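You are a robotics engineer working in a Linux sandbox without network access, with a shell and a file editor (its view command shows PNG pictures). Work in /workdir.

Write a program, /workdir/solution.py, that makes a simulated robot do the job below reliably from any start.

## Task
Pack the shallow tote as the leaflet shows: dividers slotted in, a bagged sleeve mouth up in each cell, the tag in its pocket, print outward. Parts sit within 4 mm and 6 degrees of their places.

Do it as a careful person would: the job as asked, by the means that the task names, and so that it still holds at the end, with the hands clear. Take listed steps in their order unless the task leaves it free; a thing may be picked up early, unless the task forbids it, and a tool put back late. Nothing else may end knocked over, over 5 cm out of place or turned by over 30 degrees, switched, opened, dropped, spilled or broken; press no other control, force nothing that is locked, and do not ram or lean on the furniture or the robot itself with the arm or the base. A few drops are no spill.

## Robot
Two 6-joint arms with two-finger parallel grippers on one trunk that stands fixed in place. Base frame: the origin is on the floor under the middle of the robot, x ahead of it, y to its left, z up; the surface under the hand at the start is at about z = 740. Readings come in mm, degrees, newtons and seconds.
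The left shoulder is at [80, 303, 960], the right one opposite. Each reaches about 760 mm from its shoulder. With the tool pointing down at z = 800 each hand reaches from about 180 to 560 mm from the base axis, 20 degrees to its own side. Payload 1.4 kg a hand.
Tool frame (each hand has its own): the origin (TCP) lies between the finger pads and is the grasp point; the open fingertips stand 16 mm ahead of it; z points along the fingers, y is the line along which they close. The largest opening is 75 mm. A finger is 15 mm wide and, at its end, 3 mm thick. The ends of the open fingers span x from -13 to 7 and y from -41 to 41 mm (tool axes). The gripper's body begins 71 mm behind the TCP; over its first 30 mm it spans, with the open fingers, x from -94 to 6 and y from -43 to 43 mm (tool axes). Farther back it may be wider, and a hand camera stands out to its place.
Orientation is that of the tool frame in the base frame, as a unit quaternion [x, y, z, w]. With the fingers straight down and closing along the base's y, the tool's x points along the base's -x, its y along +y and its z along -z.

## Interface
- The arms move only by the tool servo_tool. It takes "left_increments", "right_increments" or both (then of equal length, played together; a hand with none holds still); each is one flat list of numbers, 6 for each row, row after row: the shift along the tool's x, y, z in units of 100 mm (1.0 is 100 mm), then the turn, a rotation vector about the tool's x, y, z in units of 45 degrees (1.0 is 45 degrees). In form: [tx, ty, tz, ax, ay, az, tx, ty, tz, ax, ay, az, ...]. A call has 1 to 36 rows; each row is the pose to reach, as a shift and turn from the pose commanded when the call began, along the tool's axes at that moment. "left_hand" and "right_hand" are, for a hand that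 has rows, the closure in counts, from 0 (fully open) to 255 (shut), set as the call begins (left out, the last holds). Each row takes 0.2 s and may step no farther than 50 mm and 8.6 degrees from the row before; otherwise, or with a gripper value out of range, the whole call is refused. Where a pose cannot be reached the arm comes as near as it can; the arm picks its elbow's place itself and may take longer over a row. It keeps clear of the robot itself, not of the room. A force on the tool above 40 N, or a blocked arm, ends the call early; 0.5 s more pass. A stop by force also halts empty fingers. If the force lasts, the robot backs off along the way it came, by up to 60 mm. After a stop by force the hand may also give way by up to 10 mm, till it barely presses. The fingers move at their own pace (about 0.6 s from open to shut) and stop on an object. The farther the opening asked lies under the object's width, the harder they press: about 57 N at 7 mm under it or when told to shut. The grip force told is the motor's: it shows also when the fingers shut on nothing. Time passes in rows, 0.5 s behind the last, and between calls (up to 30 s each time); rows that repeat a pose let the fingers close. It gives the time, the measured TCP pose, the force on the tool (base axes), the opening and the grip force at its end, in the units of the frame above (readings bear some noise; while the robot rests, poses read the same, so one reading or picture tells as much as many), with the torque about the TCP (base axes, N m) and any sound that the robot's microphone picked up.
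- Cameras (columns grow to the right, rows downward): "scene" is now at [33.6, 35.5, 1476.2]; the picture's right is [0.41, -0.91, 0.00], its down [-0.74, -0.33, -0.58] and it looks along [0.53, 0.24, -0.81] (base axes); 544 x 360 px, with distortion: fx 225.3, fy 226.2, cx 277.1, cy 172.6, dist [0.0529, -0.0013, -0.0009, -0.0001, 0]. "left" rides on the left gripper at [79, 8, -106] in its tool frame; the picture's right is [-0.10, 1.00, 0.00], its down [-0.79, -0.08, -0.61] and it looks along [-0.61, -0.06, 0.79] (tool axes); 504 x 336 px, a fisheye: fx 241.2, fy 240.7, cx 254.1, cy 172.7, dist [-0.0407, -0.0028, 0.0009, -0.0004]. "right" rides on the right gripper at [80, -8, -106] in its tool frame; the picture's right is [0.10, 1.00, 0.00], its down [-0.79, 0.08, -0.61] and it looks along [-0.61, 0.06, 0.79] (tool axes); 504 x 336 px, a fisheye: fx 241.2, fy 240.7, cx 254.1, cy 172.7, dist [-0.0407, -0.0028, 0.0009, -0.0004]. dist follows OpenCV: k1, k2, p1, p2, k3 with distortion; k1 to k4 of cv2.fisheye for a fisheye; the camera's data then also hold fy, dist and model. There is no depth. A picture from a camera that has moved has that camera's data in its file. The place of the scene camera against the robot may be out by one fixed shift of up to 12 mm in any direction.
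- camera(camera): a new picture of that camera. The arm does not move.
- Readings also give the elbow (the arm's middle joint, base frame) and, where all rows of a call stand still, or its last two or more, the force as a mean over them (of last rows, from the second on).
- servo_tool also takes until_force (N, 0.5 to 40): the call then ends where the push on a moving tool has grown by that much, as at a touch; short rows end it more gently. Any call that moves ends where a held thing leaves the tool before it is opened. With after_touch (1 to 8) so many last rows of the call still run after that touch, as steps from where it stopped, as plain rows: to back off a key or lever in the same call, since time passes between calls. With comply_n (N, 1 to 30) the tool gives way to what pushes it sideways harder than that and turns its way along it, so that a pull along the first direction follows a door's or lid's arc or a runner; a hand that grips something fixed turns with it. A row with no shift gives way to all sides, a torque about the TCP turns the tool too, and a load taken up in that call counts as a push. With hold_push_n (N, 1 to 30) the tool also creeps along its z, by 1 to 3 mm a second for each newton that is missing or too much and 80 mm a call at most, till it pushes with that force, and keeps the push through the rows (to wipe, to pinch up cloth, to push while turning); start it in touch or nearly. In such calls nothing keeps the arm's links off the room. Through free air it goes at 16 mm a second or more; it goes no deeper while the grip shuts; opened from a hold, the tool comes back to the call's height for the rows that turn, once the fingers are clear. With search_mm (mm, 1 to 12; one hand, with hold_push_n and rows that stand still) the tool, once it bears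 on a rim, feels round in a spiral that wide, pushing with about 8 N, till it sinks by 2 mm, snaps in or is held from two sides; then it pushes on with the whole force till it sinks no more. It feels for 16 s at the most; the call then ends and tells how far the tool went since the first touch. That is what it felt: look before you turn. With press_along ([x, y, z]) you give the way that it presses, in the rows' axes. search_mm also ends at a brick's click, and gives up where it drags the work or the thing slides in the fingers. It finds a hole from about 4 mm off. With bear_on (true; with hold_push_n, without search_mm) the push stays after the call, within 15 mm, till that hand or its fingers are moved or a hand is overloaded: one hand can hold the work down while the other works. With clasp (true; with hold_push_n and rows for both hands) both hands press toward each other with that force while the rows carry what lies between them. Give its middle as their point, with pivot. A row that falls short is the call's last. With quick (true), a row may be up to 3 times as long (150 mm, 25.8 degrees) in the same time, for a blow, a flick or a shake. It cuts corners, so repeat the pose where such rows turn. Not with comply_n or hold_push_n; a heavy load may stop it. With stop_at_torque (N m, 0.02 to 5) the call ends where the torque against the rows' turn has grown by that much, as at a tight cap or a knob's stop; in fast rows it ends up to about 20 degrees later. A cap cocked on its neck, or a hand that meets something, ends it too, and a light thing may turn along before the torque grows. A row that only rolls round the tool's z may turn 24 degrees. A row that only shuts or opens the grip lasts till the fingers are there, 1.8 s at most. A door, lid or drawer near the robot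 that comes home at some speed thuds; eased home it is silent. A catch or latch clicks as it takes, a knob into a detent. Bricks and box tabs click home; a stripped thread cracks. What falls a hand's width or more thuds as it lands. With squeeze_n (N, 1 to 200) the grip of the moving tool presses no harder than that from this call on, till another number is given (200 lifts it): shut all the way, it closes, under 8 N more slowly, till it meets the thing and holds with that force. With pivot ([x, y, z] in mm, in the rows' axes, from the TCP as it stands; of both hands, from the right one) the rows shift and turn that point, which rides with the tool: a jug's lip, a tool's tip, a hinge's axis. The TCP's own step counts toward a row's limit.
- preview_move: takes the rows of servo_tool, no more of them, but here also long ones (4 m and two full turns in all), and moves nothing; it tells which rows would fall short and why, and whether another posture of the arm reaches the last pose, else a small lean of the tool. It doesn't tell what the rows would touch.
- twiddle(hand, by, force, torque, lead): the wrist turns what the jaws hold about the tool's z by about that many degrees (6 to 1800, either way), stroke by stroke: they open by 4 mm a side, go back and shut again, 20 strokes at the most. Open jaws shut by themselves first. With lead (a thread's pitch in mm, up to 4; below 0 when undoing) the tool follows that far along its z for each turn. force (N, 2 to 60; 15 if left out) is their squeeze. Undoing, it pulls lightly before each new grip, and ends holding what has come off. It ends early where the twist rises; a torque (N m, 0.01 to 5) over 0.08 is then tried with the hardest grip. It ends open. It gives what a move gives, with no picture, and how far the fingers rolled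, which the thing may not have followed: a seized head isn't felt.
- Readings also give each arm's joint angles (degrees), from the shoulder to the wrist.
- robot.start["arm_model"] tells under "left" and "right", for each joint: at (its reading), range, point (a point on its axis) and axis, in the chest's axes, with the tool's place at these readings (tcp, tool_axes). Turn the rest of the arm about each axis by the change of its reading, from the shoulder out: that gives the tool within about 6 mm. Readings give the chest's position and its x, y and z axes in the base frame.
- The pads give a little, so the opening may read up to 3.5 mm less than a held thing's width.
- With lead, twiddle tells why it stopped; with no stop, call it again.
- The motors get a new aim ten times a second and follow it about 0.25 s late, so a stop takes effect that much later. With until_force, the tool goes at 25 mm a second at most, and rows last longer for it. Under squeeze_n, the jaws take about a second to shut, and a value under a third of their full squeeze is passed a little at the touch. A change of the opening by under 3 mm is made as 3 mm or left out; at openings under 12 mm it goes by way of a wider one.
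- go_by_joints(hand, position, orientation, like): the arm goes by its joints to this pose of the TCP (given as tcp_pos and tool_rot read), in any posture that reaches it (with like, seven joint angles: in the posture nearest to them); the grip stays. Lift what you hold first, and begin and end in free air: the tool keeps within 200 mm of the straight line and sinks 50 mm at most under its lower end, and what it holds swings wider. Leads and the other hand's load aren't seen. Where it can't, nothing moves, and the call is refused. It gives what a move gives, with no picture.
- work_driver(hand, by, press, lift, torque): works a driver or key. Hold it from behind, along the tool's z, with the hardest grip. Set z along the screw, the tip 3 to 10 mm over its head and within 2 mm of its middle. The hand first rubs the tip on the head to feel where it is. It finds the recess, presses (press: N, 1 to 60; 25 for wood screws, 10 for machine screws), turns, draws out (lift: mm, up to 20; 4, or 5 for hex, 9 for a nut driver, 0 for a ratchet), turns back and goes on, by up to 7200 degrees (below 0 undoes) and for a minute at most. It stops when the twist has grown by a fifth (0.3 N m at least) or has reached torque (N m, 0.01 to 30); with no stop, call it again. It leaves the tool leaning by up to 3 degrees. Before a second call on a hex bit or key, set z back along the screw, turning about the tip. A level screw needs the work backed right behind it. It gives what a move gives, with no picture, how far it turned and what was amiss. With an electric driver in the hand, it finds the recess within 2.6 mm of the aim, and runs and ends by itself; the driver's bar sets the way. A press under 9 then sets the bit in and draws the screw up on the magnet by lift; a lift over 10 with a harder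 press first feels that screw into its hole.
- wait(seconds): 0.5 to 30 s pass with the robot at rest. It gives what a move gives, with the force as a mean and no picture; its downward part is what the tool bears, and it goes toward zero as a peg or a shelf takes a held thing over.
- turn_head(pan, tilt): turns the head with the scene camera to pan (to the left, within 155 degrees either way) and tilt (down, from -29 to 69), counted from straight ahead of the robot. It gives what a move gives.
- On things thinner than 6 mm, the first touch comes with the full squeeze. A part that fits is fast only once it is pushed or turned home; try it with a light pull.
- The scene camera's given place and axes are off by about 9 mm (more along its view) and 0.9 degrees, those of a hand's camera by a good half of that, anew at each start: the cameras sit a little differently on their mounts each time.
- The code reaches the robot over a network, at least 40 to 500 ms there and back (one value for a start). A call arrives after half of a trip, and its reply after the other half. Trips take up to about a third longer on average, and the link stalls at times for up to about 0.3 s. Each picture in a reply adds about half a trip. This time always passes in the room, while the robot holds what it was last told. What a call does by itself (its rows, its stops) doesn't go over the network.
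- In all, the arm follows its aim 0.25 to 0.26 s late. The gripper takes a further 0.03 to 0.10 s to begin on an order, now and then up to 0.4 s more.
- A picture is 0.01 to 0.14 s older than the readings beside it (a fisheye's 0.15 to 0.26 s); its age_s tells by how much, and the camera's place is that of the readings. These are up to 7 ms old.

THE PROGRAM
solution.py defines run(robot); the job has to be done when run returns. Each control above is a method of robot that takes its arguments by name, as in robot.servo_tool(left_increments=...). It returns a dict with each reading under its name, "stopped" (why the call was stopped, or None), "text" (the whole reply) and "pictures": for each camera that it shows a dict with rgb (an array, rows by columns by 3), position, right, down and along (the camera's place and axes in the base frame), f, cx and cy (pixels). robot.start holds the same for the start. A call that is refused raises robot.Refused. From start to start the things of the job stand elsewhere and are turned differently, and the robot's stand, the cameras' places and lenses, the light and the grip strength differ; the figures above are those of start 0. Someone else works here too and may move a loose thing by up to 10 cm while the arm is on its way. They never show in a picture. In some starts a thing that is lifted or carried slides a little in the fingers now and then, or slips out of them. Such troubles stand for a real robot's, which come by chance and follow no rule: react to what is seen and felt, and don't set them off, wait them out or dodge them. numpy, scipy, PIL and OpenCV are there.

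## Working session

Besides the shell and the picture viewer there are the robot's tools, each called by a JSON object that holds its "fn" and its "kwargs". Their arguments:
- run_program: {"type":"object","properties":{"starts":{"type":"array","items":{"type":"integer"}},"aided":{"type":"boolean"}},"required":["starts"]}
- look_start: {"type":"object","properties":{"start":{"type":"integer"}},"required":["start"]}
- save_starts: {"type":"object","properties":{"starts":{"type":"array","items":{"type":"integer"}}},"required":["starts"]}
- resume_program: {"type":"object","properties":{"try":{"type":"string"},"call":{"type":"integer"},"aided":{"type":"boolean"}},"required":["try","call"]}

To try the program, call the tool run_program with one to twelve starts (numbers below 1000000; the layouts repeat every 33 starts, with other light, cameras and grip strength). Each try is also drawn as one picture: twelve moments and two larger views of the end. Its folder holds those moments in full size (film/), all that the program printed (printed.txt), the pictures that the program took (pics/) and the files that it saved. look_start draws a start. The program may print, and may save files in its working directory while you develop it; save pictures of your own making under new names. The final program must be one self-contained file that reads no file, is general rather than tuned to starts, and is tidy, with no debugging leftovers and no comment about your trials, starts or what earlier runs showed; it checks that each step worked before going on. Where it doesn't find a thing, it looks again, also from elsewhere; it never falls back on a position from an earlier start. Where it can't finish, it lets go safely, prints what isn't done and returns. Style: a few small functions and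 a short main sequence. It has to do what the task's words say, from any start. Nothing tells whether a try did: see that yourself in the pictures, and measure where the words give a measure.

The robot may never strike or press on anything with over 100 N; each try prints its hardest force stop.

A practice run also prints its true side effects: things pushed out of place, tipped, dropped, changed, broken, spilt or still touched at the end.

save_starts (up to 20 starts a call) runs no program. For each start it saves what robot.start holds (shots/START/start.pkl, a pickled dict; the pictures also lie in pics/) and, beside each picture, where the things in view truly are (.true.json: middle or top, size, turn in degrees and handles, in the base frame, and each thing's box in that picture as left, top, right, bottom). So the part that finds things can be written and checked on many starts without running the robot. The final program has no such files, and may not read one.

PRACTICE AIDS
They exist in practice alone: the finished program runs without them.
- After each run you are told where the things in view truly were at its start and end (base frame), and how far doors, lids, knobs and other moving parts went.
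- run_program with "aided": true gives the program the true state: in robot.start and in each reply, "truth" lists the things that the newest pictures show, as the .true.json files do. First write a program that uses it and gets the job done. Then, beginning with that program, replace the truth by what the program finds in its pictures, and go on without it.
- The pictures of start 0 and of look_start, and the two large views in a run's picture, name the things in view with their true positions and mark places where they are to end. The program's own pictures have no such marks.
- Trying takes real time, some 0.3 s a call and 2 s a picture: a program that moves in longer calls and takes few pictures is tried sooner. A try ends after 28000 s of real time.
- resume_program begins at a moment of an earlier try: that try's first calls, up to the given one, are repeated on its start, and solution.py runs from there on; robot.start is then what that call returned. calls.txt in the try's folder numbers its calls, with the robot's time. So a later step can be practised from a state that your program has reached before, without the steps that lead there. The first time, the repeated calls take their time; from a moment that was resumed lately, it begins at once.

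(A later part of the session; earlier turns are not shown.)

```bash
cd /workdir; sed -n 240,246p runs/043_start149/log.txt | cut -c1-250; sed -n 479,497p runs/043_start149/log.txt | cut -c1-250; ls runs/043_start149 | grep shot | tr '\n' ' '; cat /tmp/v.py; cat src/log.py dev/log.py 2>/dev/null
```

```text
[129 t212] f144 s stand ok 229 0.85/0.77 [-0.1 0.3 0.5 -0.1 0 0] m0.5 [442.5 -278.1 13.8]
[129 t212] == inspect [612 314 755]
[130 t218] mv l 23 [585 344 856] miss [-2.3 0 0.9] [-0.1 -0.1 -0.3] room 13 w 0.0 
[132 t222] mv l 7 [573 326 856] miss [1 -2.8 0.5] [0.1 -0.3 0.1] room 16 w 0.0 
[134 t226] mv l 11 [582 287 856] miss [0.6 -0.1 0.6] [0 0.2 0.1] room 48 w 0.0 
[135 t226] inspect 3 views: up 0.26 inv 0.21 lying 0.46 (rev 0.38) -> (array([598, 302, 764]), 90) truth [592.0, 314.0, 764.0] 90
[135 t226] == take_sleeve step 4
[285 t490] f252 l tote ok 63 0.89/0.84 [-0.4 -0.2 0.1 0 0 0] m1.3 [437.9 41.4 268.9]
[285 t490] f253 l part ok 97 0.66/0.62 [-0.4 -0.7 -0.3 0 0.1 0] m0.7 seat [-0.4 -0.7 -0.3 0 0 0] err [-1 -1 0] tilt 0/0
[285 t490] == take_sleeve step 11
[286 t492] grip left 70.0 69.9
[287 t496] mv l 15 [596 319 830] miss [2.5 -1.4 0] [-0.2 -0.6 0] room 11 w 69.9 
[289 t498] mv l 6 [596 333 792] miss [1.7 -0.8 0.6] [-0.2 -0.2 0.3] room 9 w 69.9 
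[290 t500] mv l 3 [596 333 770] miss [0.4 -1.1 1.4] [-0.2 -0.3 0.1] room 9 w 69.9 
[291 t501] grip left 0.0 0.0
[292 t502] grip left 69.9 70.3
[292 t502] !! take_sleeve the sleeve was not gripped
[292 t502] == recover step 11
[292 t502] == survey step 11
[294 t513] mv l 44 [135 580 990] miss [2.5 0.9 -4.1] [0.5 0.2 0.2] room 8 w 70.3 
[296 t514] f254 s tote ok 174 0.98/0.97 [0.7 6.2 0.1 0 0 -0.1] m0.5 [437.3 41.1 268.8]
[296 t514] f255 s stand ok 226 0.83/0.74 [-0.1 0 0.2 0 0 0.1] m0.2 [442.6 -278.2 13.7]
[296 t514] == inspect [396 626 755]
[297 t518] mv l 12 [405 586 856] miss [0.6 -1.2 1.3] [0 0.2 0.2] room 50 w 70.3 
[299 t524] mv l 20 [357 638 856] miss [-0.3 0 0.4] [-0.2 0.1 -0.2] room 63 w 70.3 
[301 t528] mv l 11 [366 599 856] miss [-0.7 1.2 1] [0 -0.2 0] room 64 w 70.3 
shot004.pkl shot006.pkl shot009.pkl shot016.pkl shot018.pkl shot019.pkl shot020.pkl shot022.pkl shot024.pkl shot026.pkl shot028.pkl shot030.pkl shot031.pkl shot032.pkl shot035.pkl shot036.pkl shot040.pkl shot046.pkl shot048.pkl shot049.pkl shot050.pkl shot052.pkl shot054.pkl shot056.pkl shot057.pkl shot058.pkl shot061.pkl shot062.pkl shot065.pkl shot072.pkl shot074.pkl shot075.pkl shot076.pkl shot078.pkl shot080.pkl shot082.pkl shot084.pkl shot085.pkl shot086.pkl shot089.pkl shot090.pkl shot093.pkl shot099.pkl shot101.pkl shot102.pkl shot103.pkl shot105.pkl shot107.pkl shot109.pkl shot110.pkl shot111.pkl shot114.pkl shot115.pkl shot118.pkl shot120.pkl shot127.pkl shot129.pkl shot131.pkl shot133.pkl shot135.pkl shot138.pkl shot140.pkl shot144.pkl shot146.pkl shot148.pkl shot151.pkl shot154.pkl shot156.pkl shot160.pkl shot162.pkl shot164.pkl shot166.pkl shot168.pkl shot171.pkl shot174.pkl shot176.pkl shot182.pkl shot184.pkl shot186.pkl shot188.pkl shot190.pkl shot193.pkl shot195.pkl shot199.pkl shot201.pkl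 shot203.pkl shot206.pkl shot209.pkl shot211.pkl shot215.pkl shot217.pkl shot219.pkl shot222.pkl shot225.pkl shot227.pkl shot231.pkl shot233.pkl shot235.pkl shot238.pkl shot243.pkl shot245.pkl shot249.pkl shot251.pkl shot253.pkl shot256.pkl shot261.pkl shot263.pkl shot272.pkl shot274.pkl shot278.pkl shot280.pkl shot282.pkl shot285.pkl shot288.pkl shot296.pkl shot298.pkl shot300.pkl shot302.pkl shot305.pkl shot307.pkl shot309.pkl shot311.pkl shot314.pkl shot316.pkl shot318.pkl shot320.pkl shot323.pkl shot325.pkl shot327.pkl shot329.pkl shot332.pkl shot334.pkl shot336.pkl shot339.pkl shot342.pkl shot344.pkl shot346.pkl shot348.pkl shot351.pkl shot353.pkl shot355.pkl shot356.pkl import pickle,sys,cv2,numpy as np
ims=[]
for f in sys.argv[1:]:
    cam,p,t=pickle.load(open(f,'rb'))
    im=cv2.resize(p['rgb'][...,::-1].copy(),None,fx=1.6,fy=1.6)
    print(f,cam,np.round(p['position']),np.round(p['along'],2),[(x['centre'],x['tilt'],x['yaw']) for x in (t or []) if 'sleeve' in x['name'] and x['tilt']>3])
    ims.append(im)
while len(ims)%2: ims.append(ims[0]*0)
cv2.imwrite('/tmp/a.png',np.vstack([np.hstack(ims[i:i+2]) for i in range(0,len(ims),2)]))
import pickle as _pk, time as _tm, sys as _sys
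np.set_printoptions(precision=2, suppress=True, linewidth=220, formatter=dict(float=lambda v: '%g' % (round(v, 2) + 0.)))
_logf = open('log.txt', 'w')
_N = dict(shot=0, fit=0, calls=0, t0=_tm.time(), clock=0.)
def log(*a):
    print('[%d t%.0f]' % (_N['calls'], _N['clock']), *a, file=_logf, flush=True)
class _Proxy:
    def __init__(s, robot): s._r = robot; s.start = robot.start; s.Refused = robot.Refused; s.truth = robot.start.get('truth')
    def __getattr__(s, name):
        f = getattr(s._r, name)
        def call(**k):
            _N['calls'] += 1
            r = f(**k)
            _N['clock'] = r.get('clock', _N['clock'])
            if name == 'camera':
                _N['shot'] += 1; _N['last'] = r.get('truth')
                r['pictures'][k['camera']]['n'] = _N['calls']
                _pk.dump((k['camera'], r['pictures'][k['camera']], r.get('truth')), open('shot%03d.pkl' % _N['calls'], 'wb'))
            elif r.get('stopped') or 'hear' in r.get('text', '').lower() or 'sound' in r.get('text', '').lower():
                log('REPLY', name, r.get('stopped'), '|', r['text'][:30].replace('\n', ' '), {k: v for k, v in r.items() if 'sound' in k or 'hear' in k})
            return r
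        return call
_fit_edges = fit_edges
def fit_edges(shot, model, pose, prior):
    fit = _fit_edges(shot, model, pose, prior)
    _N.setdefault('fits', []).append((fit, pose, prior, model))
    return fit
_observe = Belief.observe
def _obs(self, shot, name, model, *a, **k):
    _N['fits'] = []; cov = self.cov
    ok = _observe(self, shot, name, model, *a, **k)
    fs = _N['fits']; wide = len(fs) > 1 and (not ok or fs[1][0].found > 1.15 * fs[0][0].found + 4 or fs[0][0].share < model.least_share or fs[0][0].surprise > 3.8)
    fit, pose, prior, model = fs[int(wide)]
    n = shot.picture.get('n', 0); _N['fit'] += 1
    extra = self[name].round(1) if name in ('tote', 'stand') else ''
    b = _N.get('bench')
    if name == 'part' and b:
        rel = inv(self.pose('tote')) @ self.pose('part'); part, seat = min([s for s in STEPS if s.part is b.tracked], key=lambda s: norm((s.seat - rel)[:2, 3]))
        seats = seat @ turn(Z, part.turns); e = untwist(inv(seats) @ rel); e = e[abs(e[:, 5]).argmin()]
        extra = 'seat %s' % e.round(1) if norm(e[:2]) < 40 else 'at %s' % self.pose('part')[:3, 3].round(1)
    tr = _N.get('last') or []
    if name == 'part' and b and tr:
        P = self.pose('part') @ shift(z=-b.tracked.size[Z] / 2); c = P[:3, 3]
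        t = min(tr, key=lambda t: norm(t['centre'] - c) + 1e3 * (b.tracked.name.split()[0] not in t['name']))
        to = [q for q in tr if 'blue tote' in q['name']]
        d = c - t['centre']
        if to and not isinstance(extra, str): pass
        if to and extra.startswith('seat'):
            d = d - ((self.pose('tote') @ shift(0, -4, 30))[:3, 3] - to[0]['centre']); d = P[:3, :3].T @ d
        extra += ' err %s tilt %s/%.0f' % (d.round(0), t['tilt'], np.degrees(np.arccos(min(1, P[2, 2]))))
    log('f%d' % _N['fit'], shot.camera[0], name, ('ok' if ok else 'FAIL') + (' W(%d)' % fs[0][0].found if wide else ''), fit.found, '%.2f/%.2f' % (fit.share, fit.even_share), fit.offset.round(1), 'm%.1f' % np.sqrt(fit.offset @ inv(prior) @ fit.offset), extra)
    final = pose @ twist(fit.offset)
    _pk.dump(dict(n=n, name=name, ok=ok, pose=pose, prior=prior, fit=tuple(fit), edges=model.edges(inv(final)[:3, 3]), clear=np.packbits(shot.clear > .5), camera=self.camera(shot),
                  joints=dict(self.joints), mean=self.mean.copy(), feature=model.feature.__name__, tote=self.pose('tote'), done=len(b.placed) if b else 0, held=bool(b and b.holder)), open('fit%03d.pkl' % _N['fit'], 'wb'))
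    return ok
Belief.observe = _obs
_binit = Bench.__init__
def _bi(self, robot):
    _binit(self, robot); _N['bench'] = self
Bench.__init__ = _bi
def _traced(name):
    f = globals()[name]
    def g(*a, **k):
        log('==', name, 'step', len(_N['bench'].placed))
        try: return f(*a, **k)
        except Trouble as t:
            log('!!', name, t)
            if not getattr(t, 'told', 0): t.told = 1; print('t%.0f' % _N['clock'], 'step', len(_N['bench'].placed), name, t)
            raise
    globals()[name] = g
for _n in 'take_flat insert_flat slot_in slide_into_pocket take_sleeve set_in_cell drag_tote recover set_down plan_drag find_stray survey check_seated check_sleeves'.split():
    if _n in globals(): _traced(_n)
_match = Bench.match
def _mt(self, shot, sleeve, *a):
    r = _match(self, shot, sleeve, *a)
    if a: log('wide', r[0], r[1][:2, 3]); print('t%.0f' % _N['clock'], 'wide search'); return r
    pass; _N.setdefault('m', []).append((shot, r, self.belief.camera(shot), _N.get('last'))); return r
Bench.match = _mt
_inspect = inspect
def inspect(bench, sleeve):
    _N['m'] = []; log('== inspect', middle_of(sleeve).round()); n = len(bench.loose)
    _inspect(bench, sleeve)
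    S = np.array([m[1][0] for m in _N['m']]).reshape(-1, 38)
    tr = [t for m in _N['m'][::38] for t in m[3] or [] if 'sleeve' in t['name']]
    t = min(tr, key=lambda t: norm(t['centre'] - middle_of(sleeve))) if tr else dict(tilt=None, centre=None)
    for m in _N['m'][::38]:
        _N.setdefault('views', []).append(dict(picture=m[0].picture, cam=m[0].camera, clear=np.packbits(m[0].clear > .5), camera=m[2], pose=bench.loose[-1] if len(bench.loose) == n else sleeve, truth=m[3], tote=bench.tote))
    _pk.dump(_N.get('views', []), open('views.pkl', 'wb'))
    P = bench.loose[-1] if len(bench.loose) == n else None
    if len(S):
        a = S.mean(0); k = a[2:].argmax()
        msg = ('inspect', len(S), 'views: up %.2f inv %.2f lying %.2f (rev %.2f)' % (a[0], a[1], a[2 + k], a[2 + (k + 18) % 36]), '->', None if P is None else (middle_of(P).round(), round(np.degrees(np.arccos(P[2, 2])))), 'truth', t['centre'], t['tilt'])
    else: msg = ('inspect: no views',)
    log(*msg); print('t%.0f' % _N['clock'], *msg)
_follow = Arm.follow
def _fol(self, poses, learn=.5):
    try:
        _follow(self, poses, learn)
    finally:
        e = self.tool[:3, 3] - poses[-1][:3, 3]
        log('mv', self.hand[0], len(poses), poses[-1][:3, 3].round(0), 'miss', e.round(1), untwist(inv(poses[-1]) @ self.tool)[3:].round(1), 'room %.0f' % room(self.hand, np.array(poses)).min(), 'w', self.opening, '' if np.any(learn) else 'c')
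Arm.follow = _fol
_grip = Arm.set_opening
def _gr(self, *a, **k):
    r = _grip(self, *a, **k); log('grip', self.hand, float(a[0]), self.opening); return r
Arm.set_opening = _gr
def _score(robot):
    if robot.truth is None: return
    tr = robot.camera(camera='scene')['truth']; g = lambda n: [t for t in tr if n in t['name']]
    to = g('blue tote')
    if not to: return
    T = on_table([*to[0]['centre'][:2], to[0]['yaw']]) @ shift(0, 4.); out = []
    for part, seat in STEPS:
        c = (T @ seat @ shift(z=-part.size[Z] / 2)); ts = g(part.name)
        t = min(ts, key=lambda t: norm(t['centre'] - c[:3, 3])) if ts else None
        out.append('%.1f%s' % (norm(t['centre'] - c[:3, 3]), '/%d' % t['tilt'] if t['tilt'] else '') if t else '?')
    print('errors', ' '.join(out))
_pe = pocket_evidence
def pocket_evidence(shot, pose):
    e = _pe(shot, pose); log('pocket', shot.camera, round(float(e), 1)); return e
if 'run' in globals():
    _run = run
    def run(robot):
        try:
            _p = _Proxy(robot); _run(_p); _score(_p)
        finally:
            print('calls', _N['calls'], 'shots', _N['shot'], 'clock', _N['clock'], 'real %.0f' % (_tm.time() - _N['t0']))
```

```bash
cd /workdir; cat src/b_models.py; grep -n "def match_sleeve" -A40 src/e_find.py; cat src/d_arm.py
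```

```text
# ---------------------------------------------------------------- the things of the job
# The tote's frame is on the table under its middle, with the pocket toward -y.
# A flat part's frame is in the middle of its top edge, x along it, and a tag's print faces -y.
# A sleeve's frame is in the middle of its mouth.

TOTE_HALF, TOTE_INSIDE, TOTE_WALL = np.array([150., 100.]), np.array([138., 88.]), np.array([147.5, 97.])
RIM, FLOOR, FOOT = 60., 4., 5.
STAND_HALF, STAND_TOP = np.array([152.5, 95.]), 8.
SLEEVE_RADIUS, SLEEVE_HEIGHT = 24., 30.


def blueness(rgb):
    return rgb[..., 2] - rgb[..., 0]


def is_blue(rgb):
    return 100. * (blueness(rgb) > .5 * (rgb[..., 2] + 10.))


def solid_blue(rgb):
    """The blue parts of a picture, with the lettering on them filled in."""
    return cv2.morphologyEx(is_blue(rgb), cv2.MORPH_CLOSE, np.ones((11, 11), np.uint8))


def yellowness(rgb):
    return np.minimum(rgb[..., 0], rgb[..., 1]) - rgb[..., 2]


def greenness(rgb):
    return np.maximum(2. * (rgb[..., 1] - np.maximum(rgb[..., 0], rgb[..., 2])), -8.)


def whiteness(rgb):
    return rgb[..., 0] - .4 * rgb[..., 2]


def brightness(rgb):
    return (rgb[..., 0] + rgb[..., 1]) / 2.


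def sheen(rgb):
    return 2.2 * brightness(rgb)


def not_black(rgb):
    return np.minimum(rgb.max(-1), 130.)


# edges(eye) gives rows of point, direction, and the side on which the feature is higher.
Model = namedtuple('Model', 'edges feature rough_feature least_share', defaults=[.5])


def segment(start, end, high_side, spacing=5.):
    start, end = np.array(start, float), np.array(end, float)
    count = max(5, int(norm(end - start) / spacing))
    points = start + (end - start) * (np.arange(count)[:, None] + .5) / count
    return np.hstack([points, np.tile(np.r_[unit(end - start), high_side], (count, 1))])


def rectangle(half, z, spacing=5.):
    """The four sides of a level rectangle, in the order +x, -x, +y, -y."""
    x, y = half
    return ([segment([s * x, -y, z], [s * x, y, z], [-s, 0, 0], spacing) for s in (1, -1)]
            + [segment([-x, s * y, z], [x, s * y, z], [0, -s, 0], spacing) for s in (1, -1)])


def placed(pose, edges):
    return np.hstack([apply(pose, edges[:, :3]), edges[:, 3:6] @ pose[:3, :3].T, edges[:, 6:] @ pose[:3, :3].T])


def inverted(edges):
    return edges * np.repeat([1., 1., -1.], 3)


def box_outline(eye, middle, half, spacing=3.):
    edges = []
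    for along in (X, Y, Z):
        i, j = (along + 1) % 3, (along + 2) % 3
        for si, sj in grid((-1, 1), (-1, 1)):
            if (si * (eye[i] - middle[i]) > half[i]) != (sj * (eye[j] - middle[j]) > half[j]):
                corner = np.zeros(3)
                corner[[i, j]] = si * half[i], sj * half[j]
                reach = np.eye(3)[along] * half[along]
                edges.append(segment(middle + corner - reach, middle + corner + reach, -unit(corner), spacing))
    return np.vstack(edges)


def tote_edges(eye):
    """The tote's outline: the rim of the far walls and the foot of the near ones."""
    sides = zip(rectangle(TOTE_HALF, RIM), rectangle(TOTE_HALF - 1., FOOT))
    edges = np.vstack([foot if (rim[0, :3] - eye) @ rim[0, 6:] > 2. else rim for rim, foot in sides])
    at_pocket = (abs(edges[:, X]) < 52.) & (abs(edges[:, Y]) > 95.) & (edges[:, Y] * eye[Y] > -4000.)
    return edges[~at_pocket]


TOTE_MODEL = Model(tote_edges, blueness, solid_blue)
INNER_RIM_MODEL = Model(lambda eye: inverted(np.vstack(rectangle(TOTE_INSIDE, RIM, 7.))), blueness, blueness)


def bright_faces(eye, size):
    """The edges of a flat part's top, and of the end that faces the eye."""
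    x, y, height = size * [.5, .5, 1.]
    end = np.sign(eye[X])
    edges = [segment([-x, s * y, 0.], [x, s * y, 0.], [0, -s, 0]) for s in (1, -1)]
    edges.append(segment([-end * x, -y, 0.], [-end * x, y, 0.], [end, 0, 0])[1:4])
    if abs(eye[X]) > x + .2 * abs(eye[Y]) + 10.:
        edges += [segment([end * x, s * y, -2.], [end * x, s * y, 4. - height], [0, -s, 0], 4.) for s in (1, -1)]
    return np.vstack(edges)


def stand_model(flats, with_plate=True):
    """The dark plate, and the bright edges of the flat parts in it."""
    def edges(eye):
        plate = inverted(box_outline(eye, np.array([0., 0., STAND_TOP / 2]), np.r_[STAND_HALF, STAND_TOP / 2], 5.))
        faces = [placed(flat.clip, bright_faces(apply(inv(flat.clip), eye), flat.size)) for flat in flats]
        return np.vstack([plate] * with_plate + faces)
    return Model(edges, brightness, brightness)


def flat_model(size, feature):
    half = np.array(size) / 2
    return Model(lambda eye: box_outline(eye, half * [0, 0, -1], half), feature, feature)


def sleeve_edges(eye):
    """Both edges of the bright ring at a sleeve's mouth, and the near half of its foot."""
    out, along = np.moveaxis(turn(Z, np.arange(0., 360., 5.))[:, :3, :2], -1, 0)
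    mouth = np.hstack([out * (SLEEVE_RADIUS - .3), along, -out])
    bore = np.hstack([out * (SLEEVE_RADIUS - 2.3), along, out])
    foot = placed(shift(z=-SLEEVE_HEIGHT), mouth)
    return np.vstack([mouth, bore, foot[out @ eye > SLEEVE_RADIUS + 10.]])


def sleeve_lines(eye):
    """Rows of point, direction and weight for the lines that a sleeve shows from any side. Where it is plain, they count against it."""
    out, along, up = np.moveaxis(turn(Z, np.arange(0., 360., 6.))[:, :3, :3], -1, 0)
    facing, mouth, foot = (out @ eye - SLEEVE_RADIUS) / norm(eye), eye[Z] > 8., eye[Z] < -8. - SLEEVE_HEIGHT

    def ring(radius, depth, weight, direction=along):
        return np.c_[radius * out - depth * up, direction, weight * np.ones(len(out))]

    at_mouth = [ring(23.8, 0., mouth | (facing > 0.)), ring(21.7, 0., mouth), ring(16., 0., -.4 * mouth)]
    at_foot = [ring(radius, SLEEVE_HEIGHT, weight) for radius, weight in ((23.8, foot | (facing > 0.)), (19.5, -.6 * foot), (16., foot))]
    side = [ring(24., depth, .5 * (facing > .3) + 1.5 * (abs(facing) < .05), up) for depth in (6., 12., 18., 24.)]
    lines = np.vstack(at_mouth + at_foot + side)
    return lines[lines[:, 6] != 0.]


def strip_edges(eye):
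    """The green strip on the face of the tag that is turned to the eye, unless it is seen edge on."""
    strip = placed(shift(0., 1.5 * np.sign(eye[Y]), -7.5) @ turn(X, 90.), np.vstack(rectangle([37., 7.5], 0., 3.)))
    return strip if abs(unit(eye)[Y]) > .25 else strip[:0]


SLEEVE_MODEL = Model(sleeve_edges, sheen, sheen, .33)
TAG_TOP_MODEL = Model(lambda eye: np.vstack(rectangle([37., 1.5], 0., 2.)), whiteness, whiteness, .6)


def finger_model(opening):
    front = np.array([[6.9, 2.43, 14.], [6.9, 5.3, -2.], [6.9, 7.49, -14.], [6.9, 14.18, -30.], [6.9, 24.54, -55.]])
    back = np.array([[-4.73, 0., 13.], [-12.22, 0., 5.], [-19.92, 0., -5.], [-29.33, 0., -20.], [-42.48, 0., -40.]])
    one = np.vstack([segment(line[i], line[i + 1], [0, side, 0]) for line, side in ((front, 1), (back, -1)) for i in range(4)]
                    + [segment([5.15, .9, 16.], [5.15, 2.1, 16.], [0, 0, 1])])
    one[:, Y] += opening / 2
    return Model(lambda eye: np.vstack([one, one * np.tile([1, -1, 1], 3)]), not_black, not_black, .3)


def box_points(low, high):
    return grid(*np.linspace(low, high, 5).T)


def gripper_hulls(opening):
    """Point sets in the tool's frame whose hulls cover the gripper in a picture."""
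    tip = np.array([[7, 0, 16], [7, 3, 16], [-5, 3, 14], [-5, 0, 14], [7, 0, -14], [7, 8, -14], [-26, 0, -14], [-26, 8, -14]])
    root = np.vstack([tip[4:], [[7, 0, -70], [7, 30, -60], [-65, 0, -70], [-65, 30, -70]]])
    fingers = [(part + [0, opening / 2, 0]) * [1, s, 1] for part in (tip, root) for s in (1, -1)]
    return fingers + [box_points([-94, -45, -110], [7, 45, -70])]


def grasps(offsets, height, leans, flips=(0., 180.)):
    """Tool poses in a part's frame."""
    flip, offset, lean = grid(flips, offsets, leans).T
    return turn(Z, flip) @ shift(-offset, 0., height) @ downward(0., lean)


# turns: how a part may be turned in its seat; clip: where it stands in the stand.
Part = namedtuple('Part', 'name size models grasps turns clip')
LEANS = (0., 9., 17., 25.)
LONG = Part('long divider', np.array([274., 4., 40.]), [flat_model([274., 4., 40.], yellowness)],
            grasps([35.], -4., LEANS), (0., 180.), shift(2.5, 72., 48.))
CROSSES = [Part('cross divider', np.array([174., 4., 40.]), [flat_model([174., 4., 40.], whiteness)],
                grasps([32., 50.], -4., LEANS), (0., 180.), shift(52.5, y, 48.)) for y in (24., -24., -72.)]
TAG = Part('tag', np.array([74., 3., 70.]), [TAG_TOP_MODEL, Model(strip_edges, greenness, greenness)],
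           grasps([0.], 1., LEANS), (0.,), shift(-112.5, -35., 78.) @ turn(Z, -90.))
SLEEVE = Part('sleeve', np.array([2 * SLEEVE_RADIUS, 2 * SLEEVE_RADIUS, SLEEVE_HEIGHT]), [SLEEVE_MODEL],
              grasps([0.], 2., (-17., *LEANS), [0.]), grid([0., 180.], [-30., -15., 0., 15., 30.]).sum(1), None)


def side_grasps(*leans):
    """Grasps across a sleeve: a lean of 0 comes from beyond its mouth, one of 180 from beyond its foot."""
    height = np.clip(28. * np.cos(np.radians(leans)), -17., 17.) - SLEEVE_HEIGHT / 2
    return shift(-6. * np.sign(leans), 0., height) @ downward(0., leans)


TABLE_GRASPS = np.vstack([SLEEVE.grasps, side_grasps(35., 44., 51.)])
FALLEN_GRASPS = side_grasps(-129., -110., -90., -65., -39., -20., 20., 35., 51., 70., 90., 115., 141.)

Step = namedtuple('Step', 'part seat')
STEPS = ([Step(LONG, shift(z=FLOOR + 40.))]
         + [Step(cross, shift(x, 0., FLOOR + 40.) @ turn(Z, 90.)) for cross, x in zip(CROSSES, (0., -69., 69.))]
         + [Step(SLEEVE, shift(x, y, FLOOR + SLEEVE_HEIGHT)) for y in (44.5, -44.5) for x in (-104., -34.5, 34.5, 104.)]
         + [Step(TAG, shift(0., -102.2, 80.))])


def upright_sleeve(spot):
    return shift(*spot[:2], TABLE + SLEEVE_HEIGHT)


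def tipped_sleeve(spot, heading, tilt):
    """The pose of a sleeve that rests on the table with its mouth tipped toward a heading."""
    height = SLEEVE_RADIUS * np.sin(np.radians(tilt)) + SLEEVE_HEIGHT / 2 * abs(np.cos(np.radians(tilt)))
    return shift(*spot[:2], TABLE + height) @ turn(Z, heading) @ turn(Y, tilt) @ shift(z=SLEEVE_HEIGHT / 2)


def resting_poses(spot):
    """A sleeve upright, upside down, and on its side toward all headings."""
    return tipped_sleeve(spot, *np.vstack([grid([0.], [0., 180.]), grid(np.arange(0., 360., 10.), [90.])]).T)


def middle_of(sleeve):
    return apply(sleeve, [0., 0., -SLEEVE_HEIGHT / 2])


def is_upright(sleeve):
    return sleeve[..., Z, Z] > .97
89:def match_sleeve(shot, camera, pose, is_hidden, reach):
90-    """Shifts a sleeve's pose over the table to where the picture follows its lines best. Gives a score and that pose."""
91-    tones, lines = np.log(brightness(shot.rgb) + 20.), sleeve_lines(apply(inv(pose), camera[:3, 3]))
92-    weight = lines[:, 6] * ~is_hidden(apply(pose, lines[:, :3]))
93-    for sigma, steps in ((1.1, np.arange(-reach, reach + 1., 1.5)), (.6, np.arange(-1.5, 1.6, .5))):
94-        trials = shift(*grid(steps, steps).T) @ pose
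95-        pixels, ahead = (shot.project(apply(inv(camera) @ pose, lines[:, :3] + step)) for step in (0., lines[:, 3:6]))
96-        slopes = np.dstack(np.gradient(blur(tones, sigma))[::-1]) * shot.clear[..., None]
97-        slopes, way = sample(slopes, shot.project(apply(inv(camera) @ trials, lines[:, :3]))), unit(ahead - pixels)
98-        across, along = abs(slopes[..., X] * way[:, Y] - slopes[..., Y] * way[:, X]), abs((slopes * way).sum(-1))
99-        scores = (across - along) / (.015 + norm(slopes, axis=-1)) @ weight / np.sqrt(170. * max(weight.clip(0.).sum(), 50.))
100-        pose = trials[scores.argmax()]
101-    return scores.max(), pose
102-
103-
104-def pocket_evidence(shot, pose):
105-    """How much the bulges in the tote's outline speak for a pocket on its -y side rather than its +y side, in mm."""
106-    eye, blue, evidence = inv(pose)[:3, 3], solid_blue(shot.rgb), 0.
107-    along, out, level = np.arange(-105., 106., 5.), np.arange(-14., 22.), RIM / 2
108-    y, z = np.array([[TOTE_HALF[Y], TOTE_HALF[Y], 105., 106.], [RIM, FOOT, 50., FOOT]])
109-    for side in (-1, 1):
110-        wall, pocket = (side * eye[Y] + (y - side * eye[Y]) * (eye[Z] - level) / (eye[Z] - z)).reshape(2, 2).max(1)
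111-        pixels = shot.project(apply(pose, grid(along, side * (wall + out), [level]))).reshape(len(along), -1, 2)
112-        extent = np.where(sample(shot.clear, pixels).min(1) > .99, sample(blue, pixels).sum(1) / 100., np.nan)
113-        left, middle, right = (np.median(extent[abs(along - x) < 16.]) for x in (-90., 0., 90.))
114-        if pocket > wall + 5. and abs(left - right) < 8.:
115-            evidence -= side * np.nan_to_num(np.clip(middle - (left + right) / 2, 0., pocket - wall) - (pocket - wall) / 2)
116-    return evidence


# ---------------------------------------------------------------- moving an arm

FULL_OPENING = 75.
TRAVEL_HEIGHT = TABLE + 135.
FRICTION_LEAD = np.array([.2, .4, 0., 0., .25, .15])
FAST, SLOW = 35., 8.


def polar(hand, tool):
    """A tool pose as azimuth, radius, height, heading against the azimuth, bank and lean."""
    x, y, _ = tool[:3, 3] - arm_base(hand)
    heading, bank, pitch = Rotation.from_matrix((tool @ turn(Y, 180.))[:3, :3]).as_euler('ZXY', degrees=True)
    return np.array([angle_of(x, y), np.hypot(x, y), tool[Z, 3], wrap(heading - angle_of(x, y)), bank, -pitch])


def from_polar(hand, values):
    azimuth, radius, height, heading, bank, lean = np.moveaxis(np.asarray(values, float), -1, 0)
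    return (shift(*arm_base(hand)[:2]) @ turn(Z, azimuth) @ shift(radius, 0., height)
            @ turn(Z, heading) @ turn(X, bank) @ downward(0., lean))


def within_reach(hand, values):
    """The pose, drawn toward the shoulder as far as it takes to reach it."""
    poses = from_polar(hand, values - np.arange(0., 90., 2.)[:, None] * np.eye(6)[1])
    return poses[np.minimum(room(hand, poses), 10.).argmax()]


def row_count(change, step):
    return int(np.ceil(max(norm(change[:3]) / step, norm(change[3:]) / min(step / 3, 7.), .01)))


def straight(start, goal, step):
    change = untwist(inv(start) @ goal)
    return start @ twist(np.linspace(0., change, row_count(change, step) + 1)[1:])


def route(hand, start, goal, height=TRAVEL_HEIGHT):
    """Poses that lead up, round the shoulder at a safe height, and down to the goal."""
    ends = np.array([polar(hand, start), polar(hand, goal)])
    ends[:, 2] = np.maximum(ends[:, 2], height)
    change = ends[1] - ends[0]
    swing = abs(change[0]) * np.radians(ends[:, 1].max())
    count = row_count(np.r_[swing, change[1:3], change[0] + change[3], change[4:]], FAST)
    poses = [start]
    for pose in [within_reach(hand, values) for values in np.linspace(*ends, count + 1)] + [goal]:
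        poses.extend(straight(poses[-1], pose, 1.2 * FAST))
    return np.array(poses[1:])


def rest_pose(hand):
    return from_polar(hand, [75. * SIDE[hand], 290., TABLE + 250., 0., 0., 10.])


class Trouble(Exception):
    """A step did not go as it should."""


class Arm:
    """Moves one arm to true poses, allowing for what is known of its errors."""

    def __init__(self, robot, belief, hand):
        self.robot, self.belief, self.hand = robot, belief, hand
        self.aim, self.gripping, self.stopped_at = tool_reading(robot.start, hand), False, 0.
        self.read(robot.start)

    @property
    def tool(self):
        return self.belief.pose(self.hand)

    def read(self, reply):
        self.reading, self.opening = tool_reading(reply, self.hand), reply[self.hand + '_gripper_width']
        self.belief.moved(self.hand, self.reading)
        if self.gripping and self.opening < .7:
            self.gripping = False
            raise Trouble(f'what the {self.hand} hand held has slipped out')

    def as_read(self, pose):
        """The joint readings at which the tool truly has this pose."""
        joints = inverse(self.hand, pose)[0]
        return np.clip(joints - self.belief.joint_errors(self.hand, joints, self.belief.mean), JOINT_LOW + 1.5, JOINT_HIGH - 1.5)

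    def servo(self, aims, **options):
        rows = (untwist(inv(self.aim) @ aims) / np.repeat([100., 45.], 3)).round(6)
        try:
            reply = self.robot.servo_tool(**{self.hand + '_increments': rows.ravel().tolist()}, **options)
        except self.robot.Refused as refusal:
            raise Trouble(f'a move was refused: {refusal}') from refusal
        stopped = reply['stopped'] or next((reply[key] for key in reply if 'out of reach' in key and rows.any()), None)
        self.aim = tool_reading(reply, self.hand) if stopped else aims[-1]
        self.read(reply)
        if stopped:
            self.stopped_at = reply['clock']
            raise Trouble(f'the {self.hand} arm stopped: {stopped}')

    def follow(self, poses, learn=.5):
        """Goes through the poses. A share of what the arm falls short is made up in later moves: give 0 where it touches."""
        joints = np.array([self.belief.joints[self.hand]] + [self.as_read(pose) for pose in poses])
        leads = FRICTION_LEAD * np.clip(np.diff(joints, axis=0) / .15, -1., 1.)
        aims = [self.aim]
        for aim in forward(self.hand, joints[1:] + leads):
            aims.extend(straight(aims[-1], aim, 48.))
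        aims = np.array(aims[1:] + 2 * aims[-1:])
        for first in range(0, len(aims), 36):
            self.servo(aims[first:first + 36])
        short = untwist(inv(forward(self.hand, joints[-1])) @ self.reading)
        self.aim = self.aim @ twist(short * np.minimum(learn, 4. / (norm(short) + 1e-9)))

    def move(self, goals, step=SLOW, learn=.5):
        """Goes in straight lines from goal to goal."""
        poses = [self.tool]
        for goal in goals:
            poses.extend(straight(poses[-1], goal, step))
        self.follow(poses[1:], learn)

    def reach(self, goal, tolerance):
        """Goes straight to a pose in free air, and makes sure that it got there."""
        for _ in range(3):
            self.move([goal])
            miss = norm((self.tool - goal)[:3, 3])
            if miss < tolerance:
                return
        if miss > 2.5 * tolerance:
            raise Trouble(f'something is in the way of the {self.hand} hand')

    def rise(self, height):
        self.move([shift(z=height) @ self.tool], learn=0.)

    def set_opening(self, opening):
        self.gripping = False
        self.servo(self.aim[None], **{self.hand + '_hand': int(round(255 * (1 - opening / FULL_OPENING)))})

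    def grip(self, name, width):
        """Shuts the fingers on something of this width, and opens them again if that is not what they meet."""
        before = self.opening
        self.set_opening(0.)
        if not max(width - 4., .8) < self.opening < width + 3.:
            self.set_opening(before)
            raise Trouble(f'the {name} was not gripped')
        self.gripping = True
```

```bash
cd /workdir; python /tmp/v.py runs/043_start149/shot{131,133,135,288}.pkl
```

```text
runs/043_start149/shot131.pkl left [527. 457. 919.] [ 0.38 -0.79 -0.48] [([592.0, 314.0, 764.0], 90, -1.0)]
runs/043_start149/shot133.pkl left [472. 398. 918.] [ 0.74 -0.49 -0.47] [([592.0, 314.0, 764.0], 90, -1.0)]
runs/043_start149/shot135.pkl left [470. 242. 915.] [ 0.8   0.42 -0.43] [([592.0, 314.0, 764.0], 90, -1.0)]
runs/043_start149/shot288.pkl left [602. 455. 840.] [-0.07 -0.99 -0.08] [([592.0, 314.0, 764.0], 90, -1.0)]
```

View /tmp/a.png

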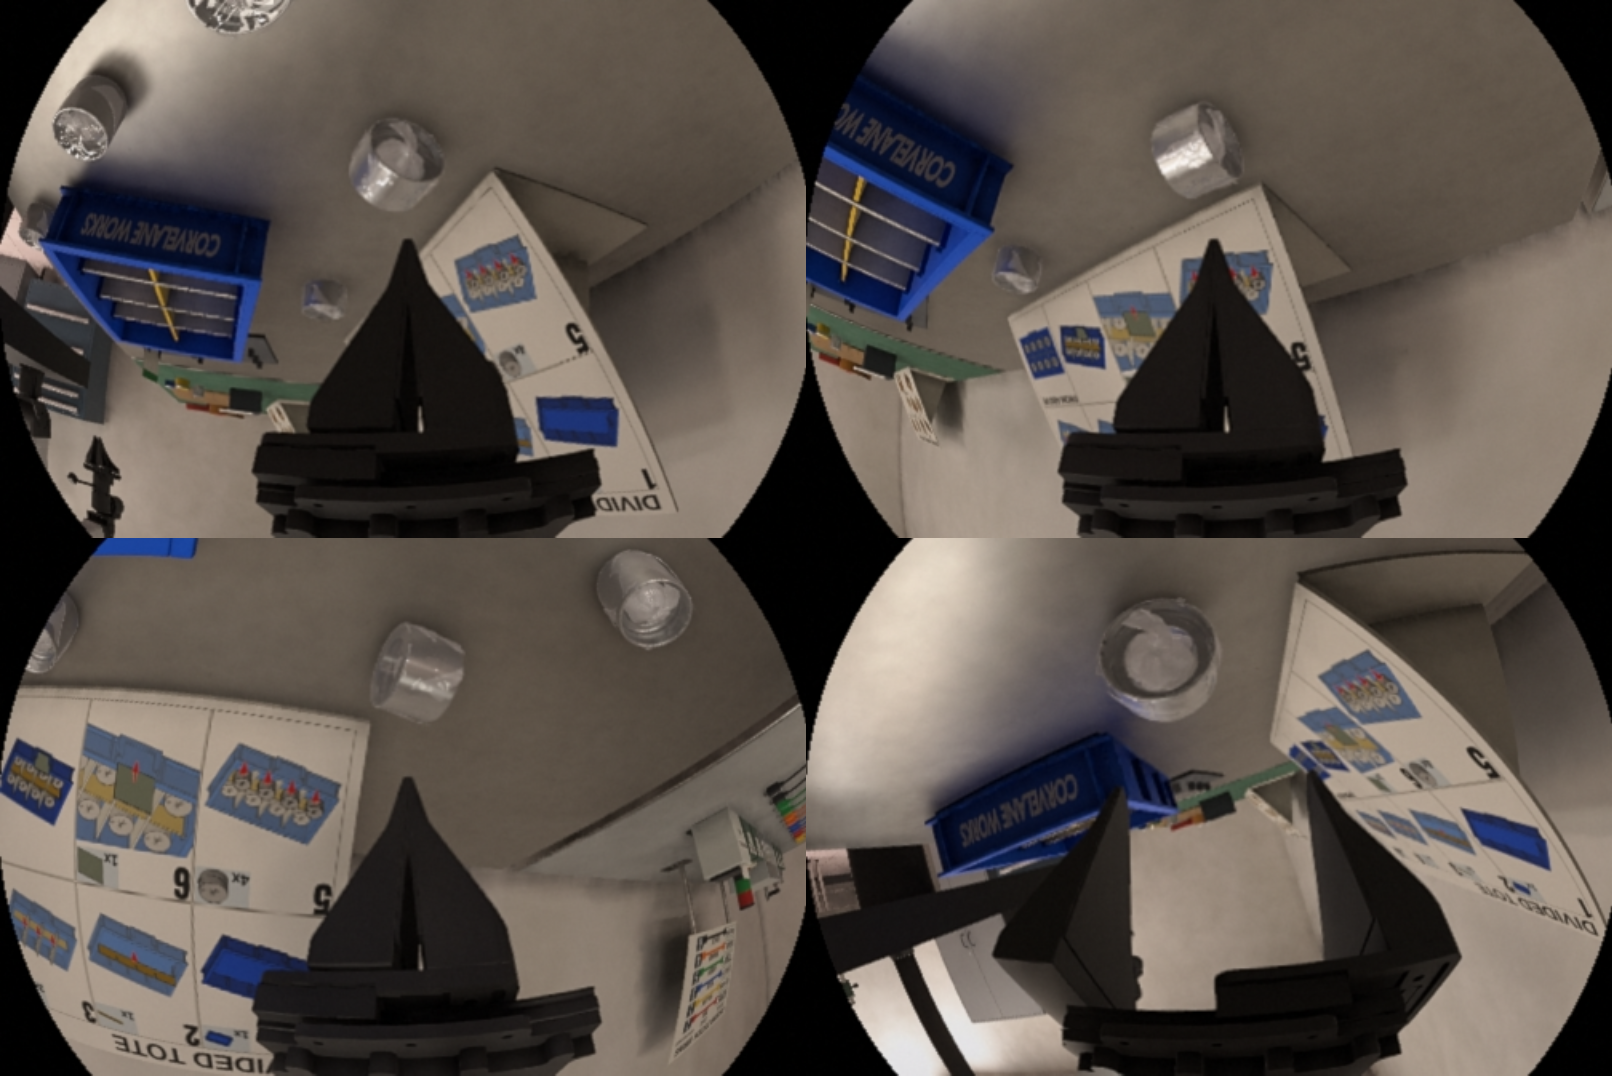

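```bash
cd /workdir; grep -n "class Belief" -A135 src/c_vision.py; grep -n "class Shot" -A32 src/c_vision.py; cat dev/tip.py; ls runs/*/views.pkl
```

```text
151:class Belief:
152-    """A Kalman filter over the errors of the arms and cameras and the places of the things."""
153-
154-    def __init__(self, start):
155-        sigmas = {(hand, error): sigma for hand in HANDS for error, sigma in ARM_ERRORS.items()}
156-        sigmas.update(scene=[6., 6., 9., .8, .8, .8], tote=[1.] * 3, stand=[1.] * 3, part=[1.] * 6)
157-        ends = np.cumsum([len(sigma) for sigma in sigmas.values()])
158-        self.index = {key: slice(end - len(sigma), end) for (key, sigma), end in zip(sigmas.items(), ends)}
159-        self.mean, self.cov = np.zeros(ends[-1]), np.diag(np.concatenate(list(sigmas.values())) ** 2)
160-        self.mount = {hand: inv(tool_reading(start, hand)) @ Shot(hand, start['pictures'][hand]).told for hand in HANDS}
161-        self.joints = {hand: inverse(hand, tool_reading(start, hand))[0] for hand in HANDS}
162-        self.anchor, self.part = None, np.eye(4)
163-
164-    def __getitem__(self, key):
165-        return self.mean[self.index[key]].copy()
166-
167-    def loosen(self, key, sigma, keep=1.):
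168-        """Adds doubt to some values, and keeps only a share of what was known of them."""
169-        where = self.index[key]
170-        self.mean[where] *= keep
171-        self.cov[where] *= keep
172-        self.cov[:, where] *= keep
173-        self.cov[where, where] += np.diag(np.square(sigma))
174-
175-    def reset(self, key, value, sigma):
176-        self.loosen(key, sigma, keep=0.)
177-        self.mean[self.index[key]] = value
178-
179-    def track(self, anchor, pose, sigma):
180-        """Follows the part that lies at this pose in the frame of a hand or a thing."""
181-        self.anchor, self.part = anchor, pose
182-        self.reset('part', 0., sigma)
183-
184-    def moved(self, hand, reading):
185-        joints = inverse(hand, reading)[0]
186-        keep = np.exp(-np.sqrt(norm(joints - self.joints[hand]) / 15.))
187-        self.loosen((hand, 'play'), np.sqrt(1 - keep ** 2) * np.array(ARM_ERRORS['play']), keep)
188-        self.joints[hand] = joints
189-
190-    def joint_errors(self, hand, joints, state):
191-        offset, sag, play = (state[..., self.index[hand, error]] for error in ('offset', 'sag', 'play'))
192-        return offset + play + sag * gravity_torques(hand, joints)
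193-
194-    def pose(self, name, state=None):
195-        state = self.mean if state is None else state
196-        if name in HANDS:
197-            return forward(name, self.joints[name] + self.joint_errors(name, self.joints[name], state))
198-        if name == 'part':
199-            anchor = self.pose(self.anchor, state) if self.anchor else np.eye(4)
200-            return anchor @ self.part @ twist(state[..., self.index[name]])
201-        return on_table(state[..., self.index[name]])
202-
203-    def camera(self, shot, state=None):
204-        state = self.mean if state is None else state
205-        if shot.camera not in HANDS:
206-            return shot.told @ twist(state[..., self.index['scene']])
207-        return self.pose(shot.camera, state) @ self.mount[shot.camera] @ twist(state[..., self.index[shot.camera, 'mount']])
208-
209-    def relative(self, shot, name):
210-        """A thing's pose in the camera's frame, and how it depends on the state."""
211-        def seen(state):
212-            return inv(self.camera(shot, state)) @ self.pose(name, state)
213-        pose = seen(self.mean)
214-        return pose, slope(lambda states: untwist(inv(pose) @ seen(states)), self.mean)[1]
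215-
216-    def fit(self, shot, name, model):
217-        pose, jacobian = self.relative(shot, name)
218-        return fit_edges(shot, model, pose, jacobian @ self.cov @ jacobian.T + LEAST_DOUBT)
219-
220-    def observe(self, shot, name, model, evenness=.6, doubts=()):
221-        """Fits a model to the picture and takes a sound result in. Tells if it did.
222-
223-        The further doubts are allowed for only where they lead to a clearly better fit.
224-        """
225-        def worth(fit, most_surprise):
226-            return fit.found * (fit.share >= model.least_share and fit.even_share >= evenness * model.least_share
227-                                and fit.found >= 15 and fit.surprise < most_surprise)
228-
229-        fit = self.fit(shot, name, model)
230-        found = worth(fit, 3.8)
231-        if doubts and (fit.share < .85 or not found):
232-            wider = copy.deepcopy(self)
233-            for key, sigma in doubts:
234-                wider.loosen(key, sigma)
235-            second = wider.fit(shot, name, model)
236-            if worth(second, 6. if second.share > .8 else 3.8) > 1.15 * found + 4.:
237-                self.cov, fit, found = wider.cov, second, second.found
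238-        if not found:
239-            return False
240-        jacobian = self.relative(shot, name)[1]
241-        prior = jacobian @ self.cov @ jacobian.T + LEAST_DOUBT
242-        gain = self.cov @ jacobian.T @ inv(prior)
243-        self.mean = self.mean + gain @ fit.offset
244-        self.cov = self.cov - gain @ (prior - fit.spread) @ gain.T
245-        return True
246-
247-
248-def tool_reading(reply, hand):
249-    pose = shift(*reply[hand + '_tcp_pos'])
250-    pose[:3, :3] = Rotation.from_quat(reply[hand + '_tool_rot']).as_matrix()
251-    return pose
15:class Shot:
16-    """A picture, with the camera's pose as the robot reads it."""
17-
18-    def __init__(self, camera, picture):
19-        self.camera, self.picture = camera, picture
20-        self.rgb = picture['rgb'].astype(np.float32)
21-        self.told = shift(*picture['position'])
22-        self.told[:3, :3] = Rotation.from_matrix(np.array([picture[k] for k in ('right', 'down', 'along')]).T).as_matrix()
23-        rows, columns = np.indices(self.rgb.shape[:2])
24-        self.clear = np.zeros(rows.shape, np.float32)
25-        self.clear[2:-2, 2:-2] = 1.
26-        if picture['model'] == 'fisheye':
27-            self.clear *= np.hypot(columns - picture['cx'], rows - picture['cy']) < columns.max() / 2 - 5
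28-
29-    def project(self, points):
30-        """Pixels of points in the camera's frame."""
31-        lens, k = self.picture, self.picture['dist']
32-        radius = np.maximum(norm(points[..., :2], axis=-1), 1e-9)
33-        if lens['model'] == 'fisheye':
34-            angle = np.arctan2(radius, points[..., Z])
35-            scale = angle * np.polyval([k[3], k[2], k[1], k[0], 1.], np.minimum(angle, 1.3) ** 2) / radius
36-            x, y = points[..., X] * scale, points[..., Y] * scale
37-        else:
38-            depth = np.maximum(points[..., Z], radius / 3)
39-            a, b = points[..., X] / depth, points[..., Y] / depth
40-            square = a * a + b * b
41-            scale = np.polyval([k[4], k[1], k[0], 1.], square)
42-            x = a * scale + 2 * k[2] * a * b + k[3] * (square + 2 * a * a)
43-            y = b * scale + 2 * k[3] * a * b + k[2] * (square + 2 * b * b)
44-        return np.stack([lens['cx'] + lens['f'] * x, lens['cy'] + lens['fy'] * y], -1)
45-
46-    def without(self, hulls):
47-        """The clear part of the picture, less the hulls of point sets in the camera's frame."""
def _tip(bench, sleeve, leans, tilt, far=380.):
    picks=[sleeve_pick(bench,h,g,sleeve) for h in HANDS for g in side_grasps(*leans)]
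    for pick in sorted(filter(None,picks),key=lambda p:-p.merit):
        spots = grid(*map(np.arange, bench.bounds[0] + 55., bench.bounds[1] - [20., 55.], (15., 15.)))
        awkward = np.maximum(abs(norm(spots - arm_base(pick.hand)[:2], axis=1) - far) - 60., 0.)
        others = np.array([pose[:2, 3] for pose in bench.loose if pose is not pick.sleeve] + [[0., 0.]])
        free = np.minimum(norm(spots[:, None] - others, axis=-1).min(1) - 30., np.minimum(gap_to(bench.tote, TOTE_HALF, spots), gap_to(bench.belief.pose('stand'), STAND_HALF, spots)))
        merit = 8. * np.minimum(free, 60.) - 10. * awkward - .3*norm(spots - pick.pose[:2, 3], axis=1)
        for spot in spots[np.argsort(-merit)][:60]:
            for heading in angle_of(*spot - arm_base(pick.hand)[:2]) + _rng.permutation(np.arange(0., 360., 30.)):
                place=sleeve_pick(bench,pick.hand,pick.grasp,tipped_sleeve(spot,heading,tilt))
                if place:
                    take_sleeve(bench,pick); set_down(bench,place); return place.sleeve
    raise Trouble('cannot tip')
def _spoil(bench):
    global _rng
    _rng=np.random.default_rng(int(abs(bench.belief['tote'][0])*10)); bad=[]
    for k,s in enumerate(sorted(bench.loose,key=lambda p:abs(norm(p[:2,3]-arm_base('left')[:2])-380))[:2]):
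        s=next(p for p in bench.loose if norm(p-s)<30)
        s=_tip(bench,s,(51.,-39.),90.,380. if k==0 else _rng.uniform(300,520))
        if k==0:
            try: s=_tip(bench,s,(141.,-129.,130.,-140.),180.)
            except Trouble as t: print(t)
        bad.append(s); print('spoilt',middle_of(s).round(),round(np.degrees(np.arccos(s[2,2]))))
    bench.known=[p for p in bench.loose if is_upright(p)]
def _right(bench):
    for _ in range(6):
        bad=[p for p in bench.loose if not is_upright(p)]
        if not bad: return
        park_sleeve(bench,bad,bench.tote[None])
def run(robot):
    robot=_Proxy(robot); bench=Bench(robot); calibrate(bench); persist(bench,survey)
    try:
        try: _spoil(bench)
        except Trouble as t: print('spoiling:',t)
        recover(bench); persist(bench,_right)
    except Trouble as t: print('trouble',t)
    bench.rest(); print('end',[(t['centre'],t['tilt']) for t in robot.camera(camera='scene')['truth'] if t['tilt']>3 and 'sleeve' in t['name']])
runs/024_start0/views.pkl
runs/024_start13/views.pkl
runs/024_start9/views.pkl
runs/027_start1/views.pkl
runs/028_start1/views.pkl
runs/028_start13/views.pkl
runs/028_start2/views.pkl
runs/028_start20/views.pkl
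runs/028_start3/views.pkl
runs/028_start7/views.pkl
runs/029_start11/views.pkl
runs/029_start2/views.pkl
runs/029_start20/views.pkl
runs/029_start3/views.pkl
runs/029_start7/views.pkl
runs/030_start102/views.pkl
runs/030_start111/views.pkl
runs/030_start113/views.pkl
runs/030_start114/views.pkl
runs/030_start116/views.pkl
runs/032_start120/views.pkl
runs/032_start126/views.pkl
runs/032_start127/views.pkl
runs/035_start0/views.pkl
runs/035_start10/views.pkl
runs/035_start11/views.pkl
runs/035_start22/views.pkl
runs/036_start129/views.pkl
runs/037_start129/views.pkl
runs/037_start44/views.pkl
runs/037_start55/views.pkl
runs/037_start60/views.pkl
runs/038_start129/views.pkl
runs/038_start44/views.pkl
runs/039_start16/views.pkl
runs/039_start28/views.pkl
runs/040_start16/views.pkl
runs/040_start21/views.pkl
runs/040_start28/views.pkl
runs/040_start5/views.pkl
runs/042_start141/views.pkl
runs/043_start144/views.pkl
runs/043_start148/views.pkl
runs/043_start149/views.pkl
```

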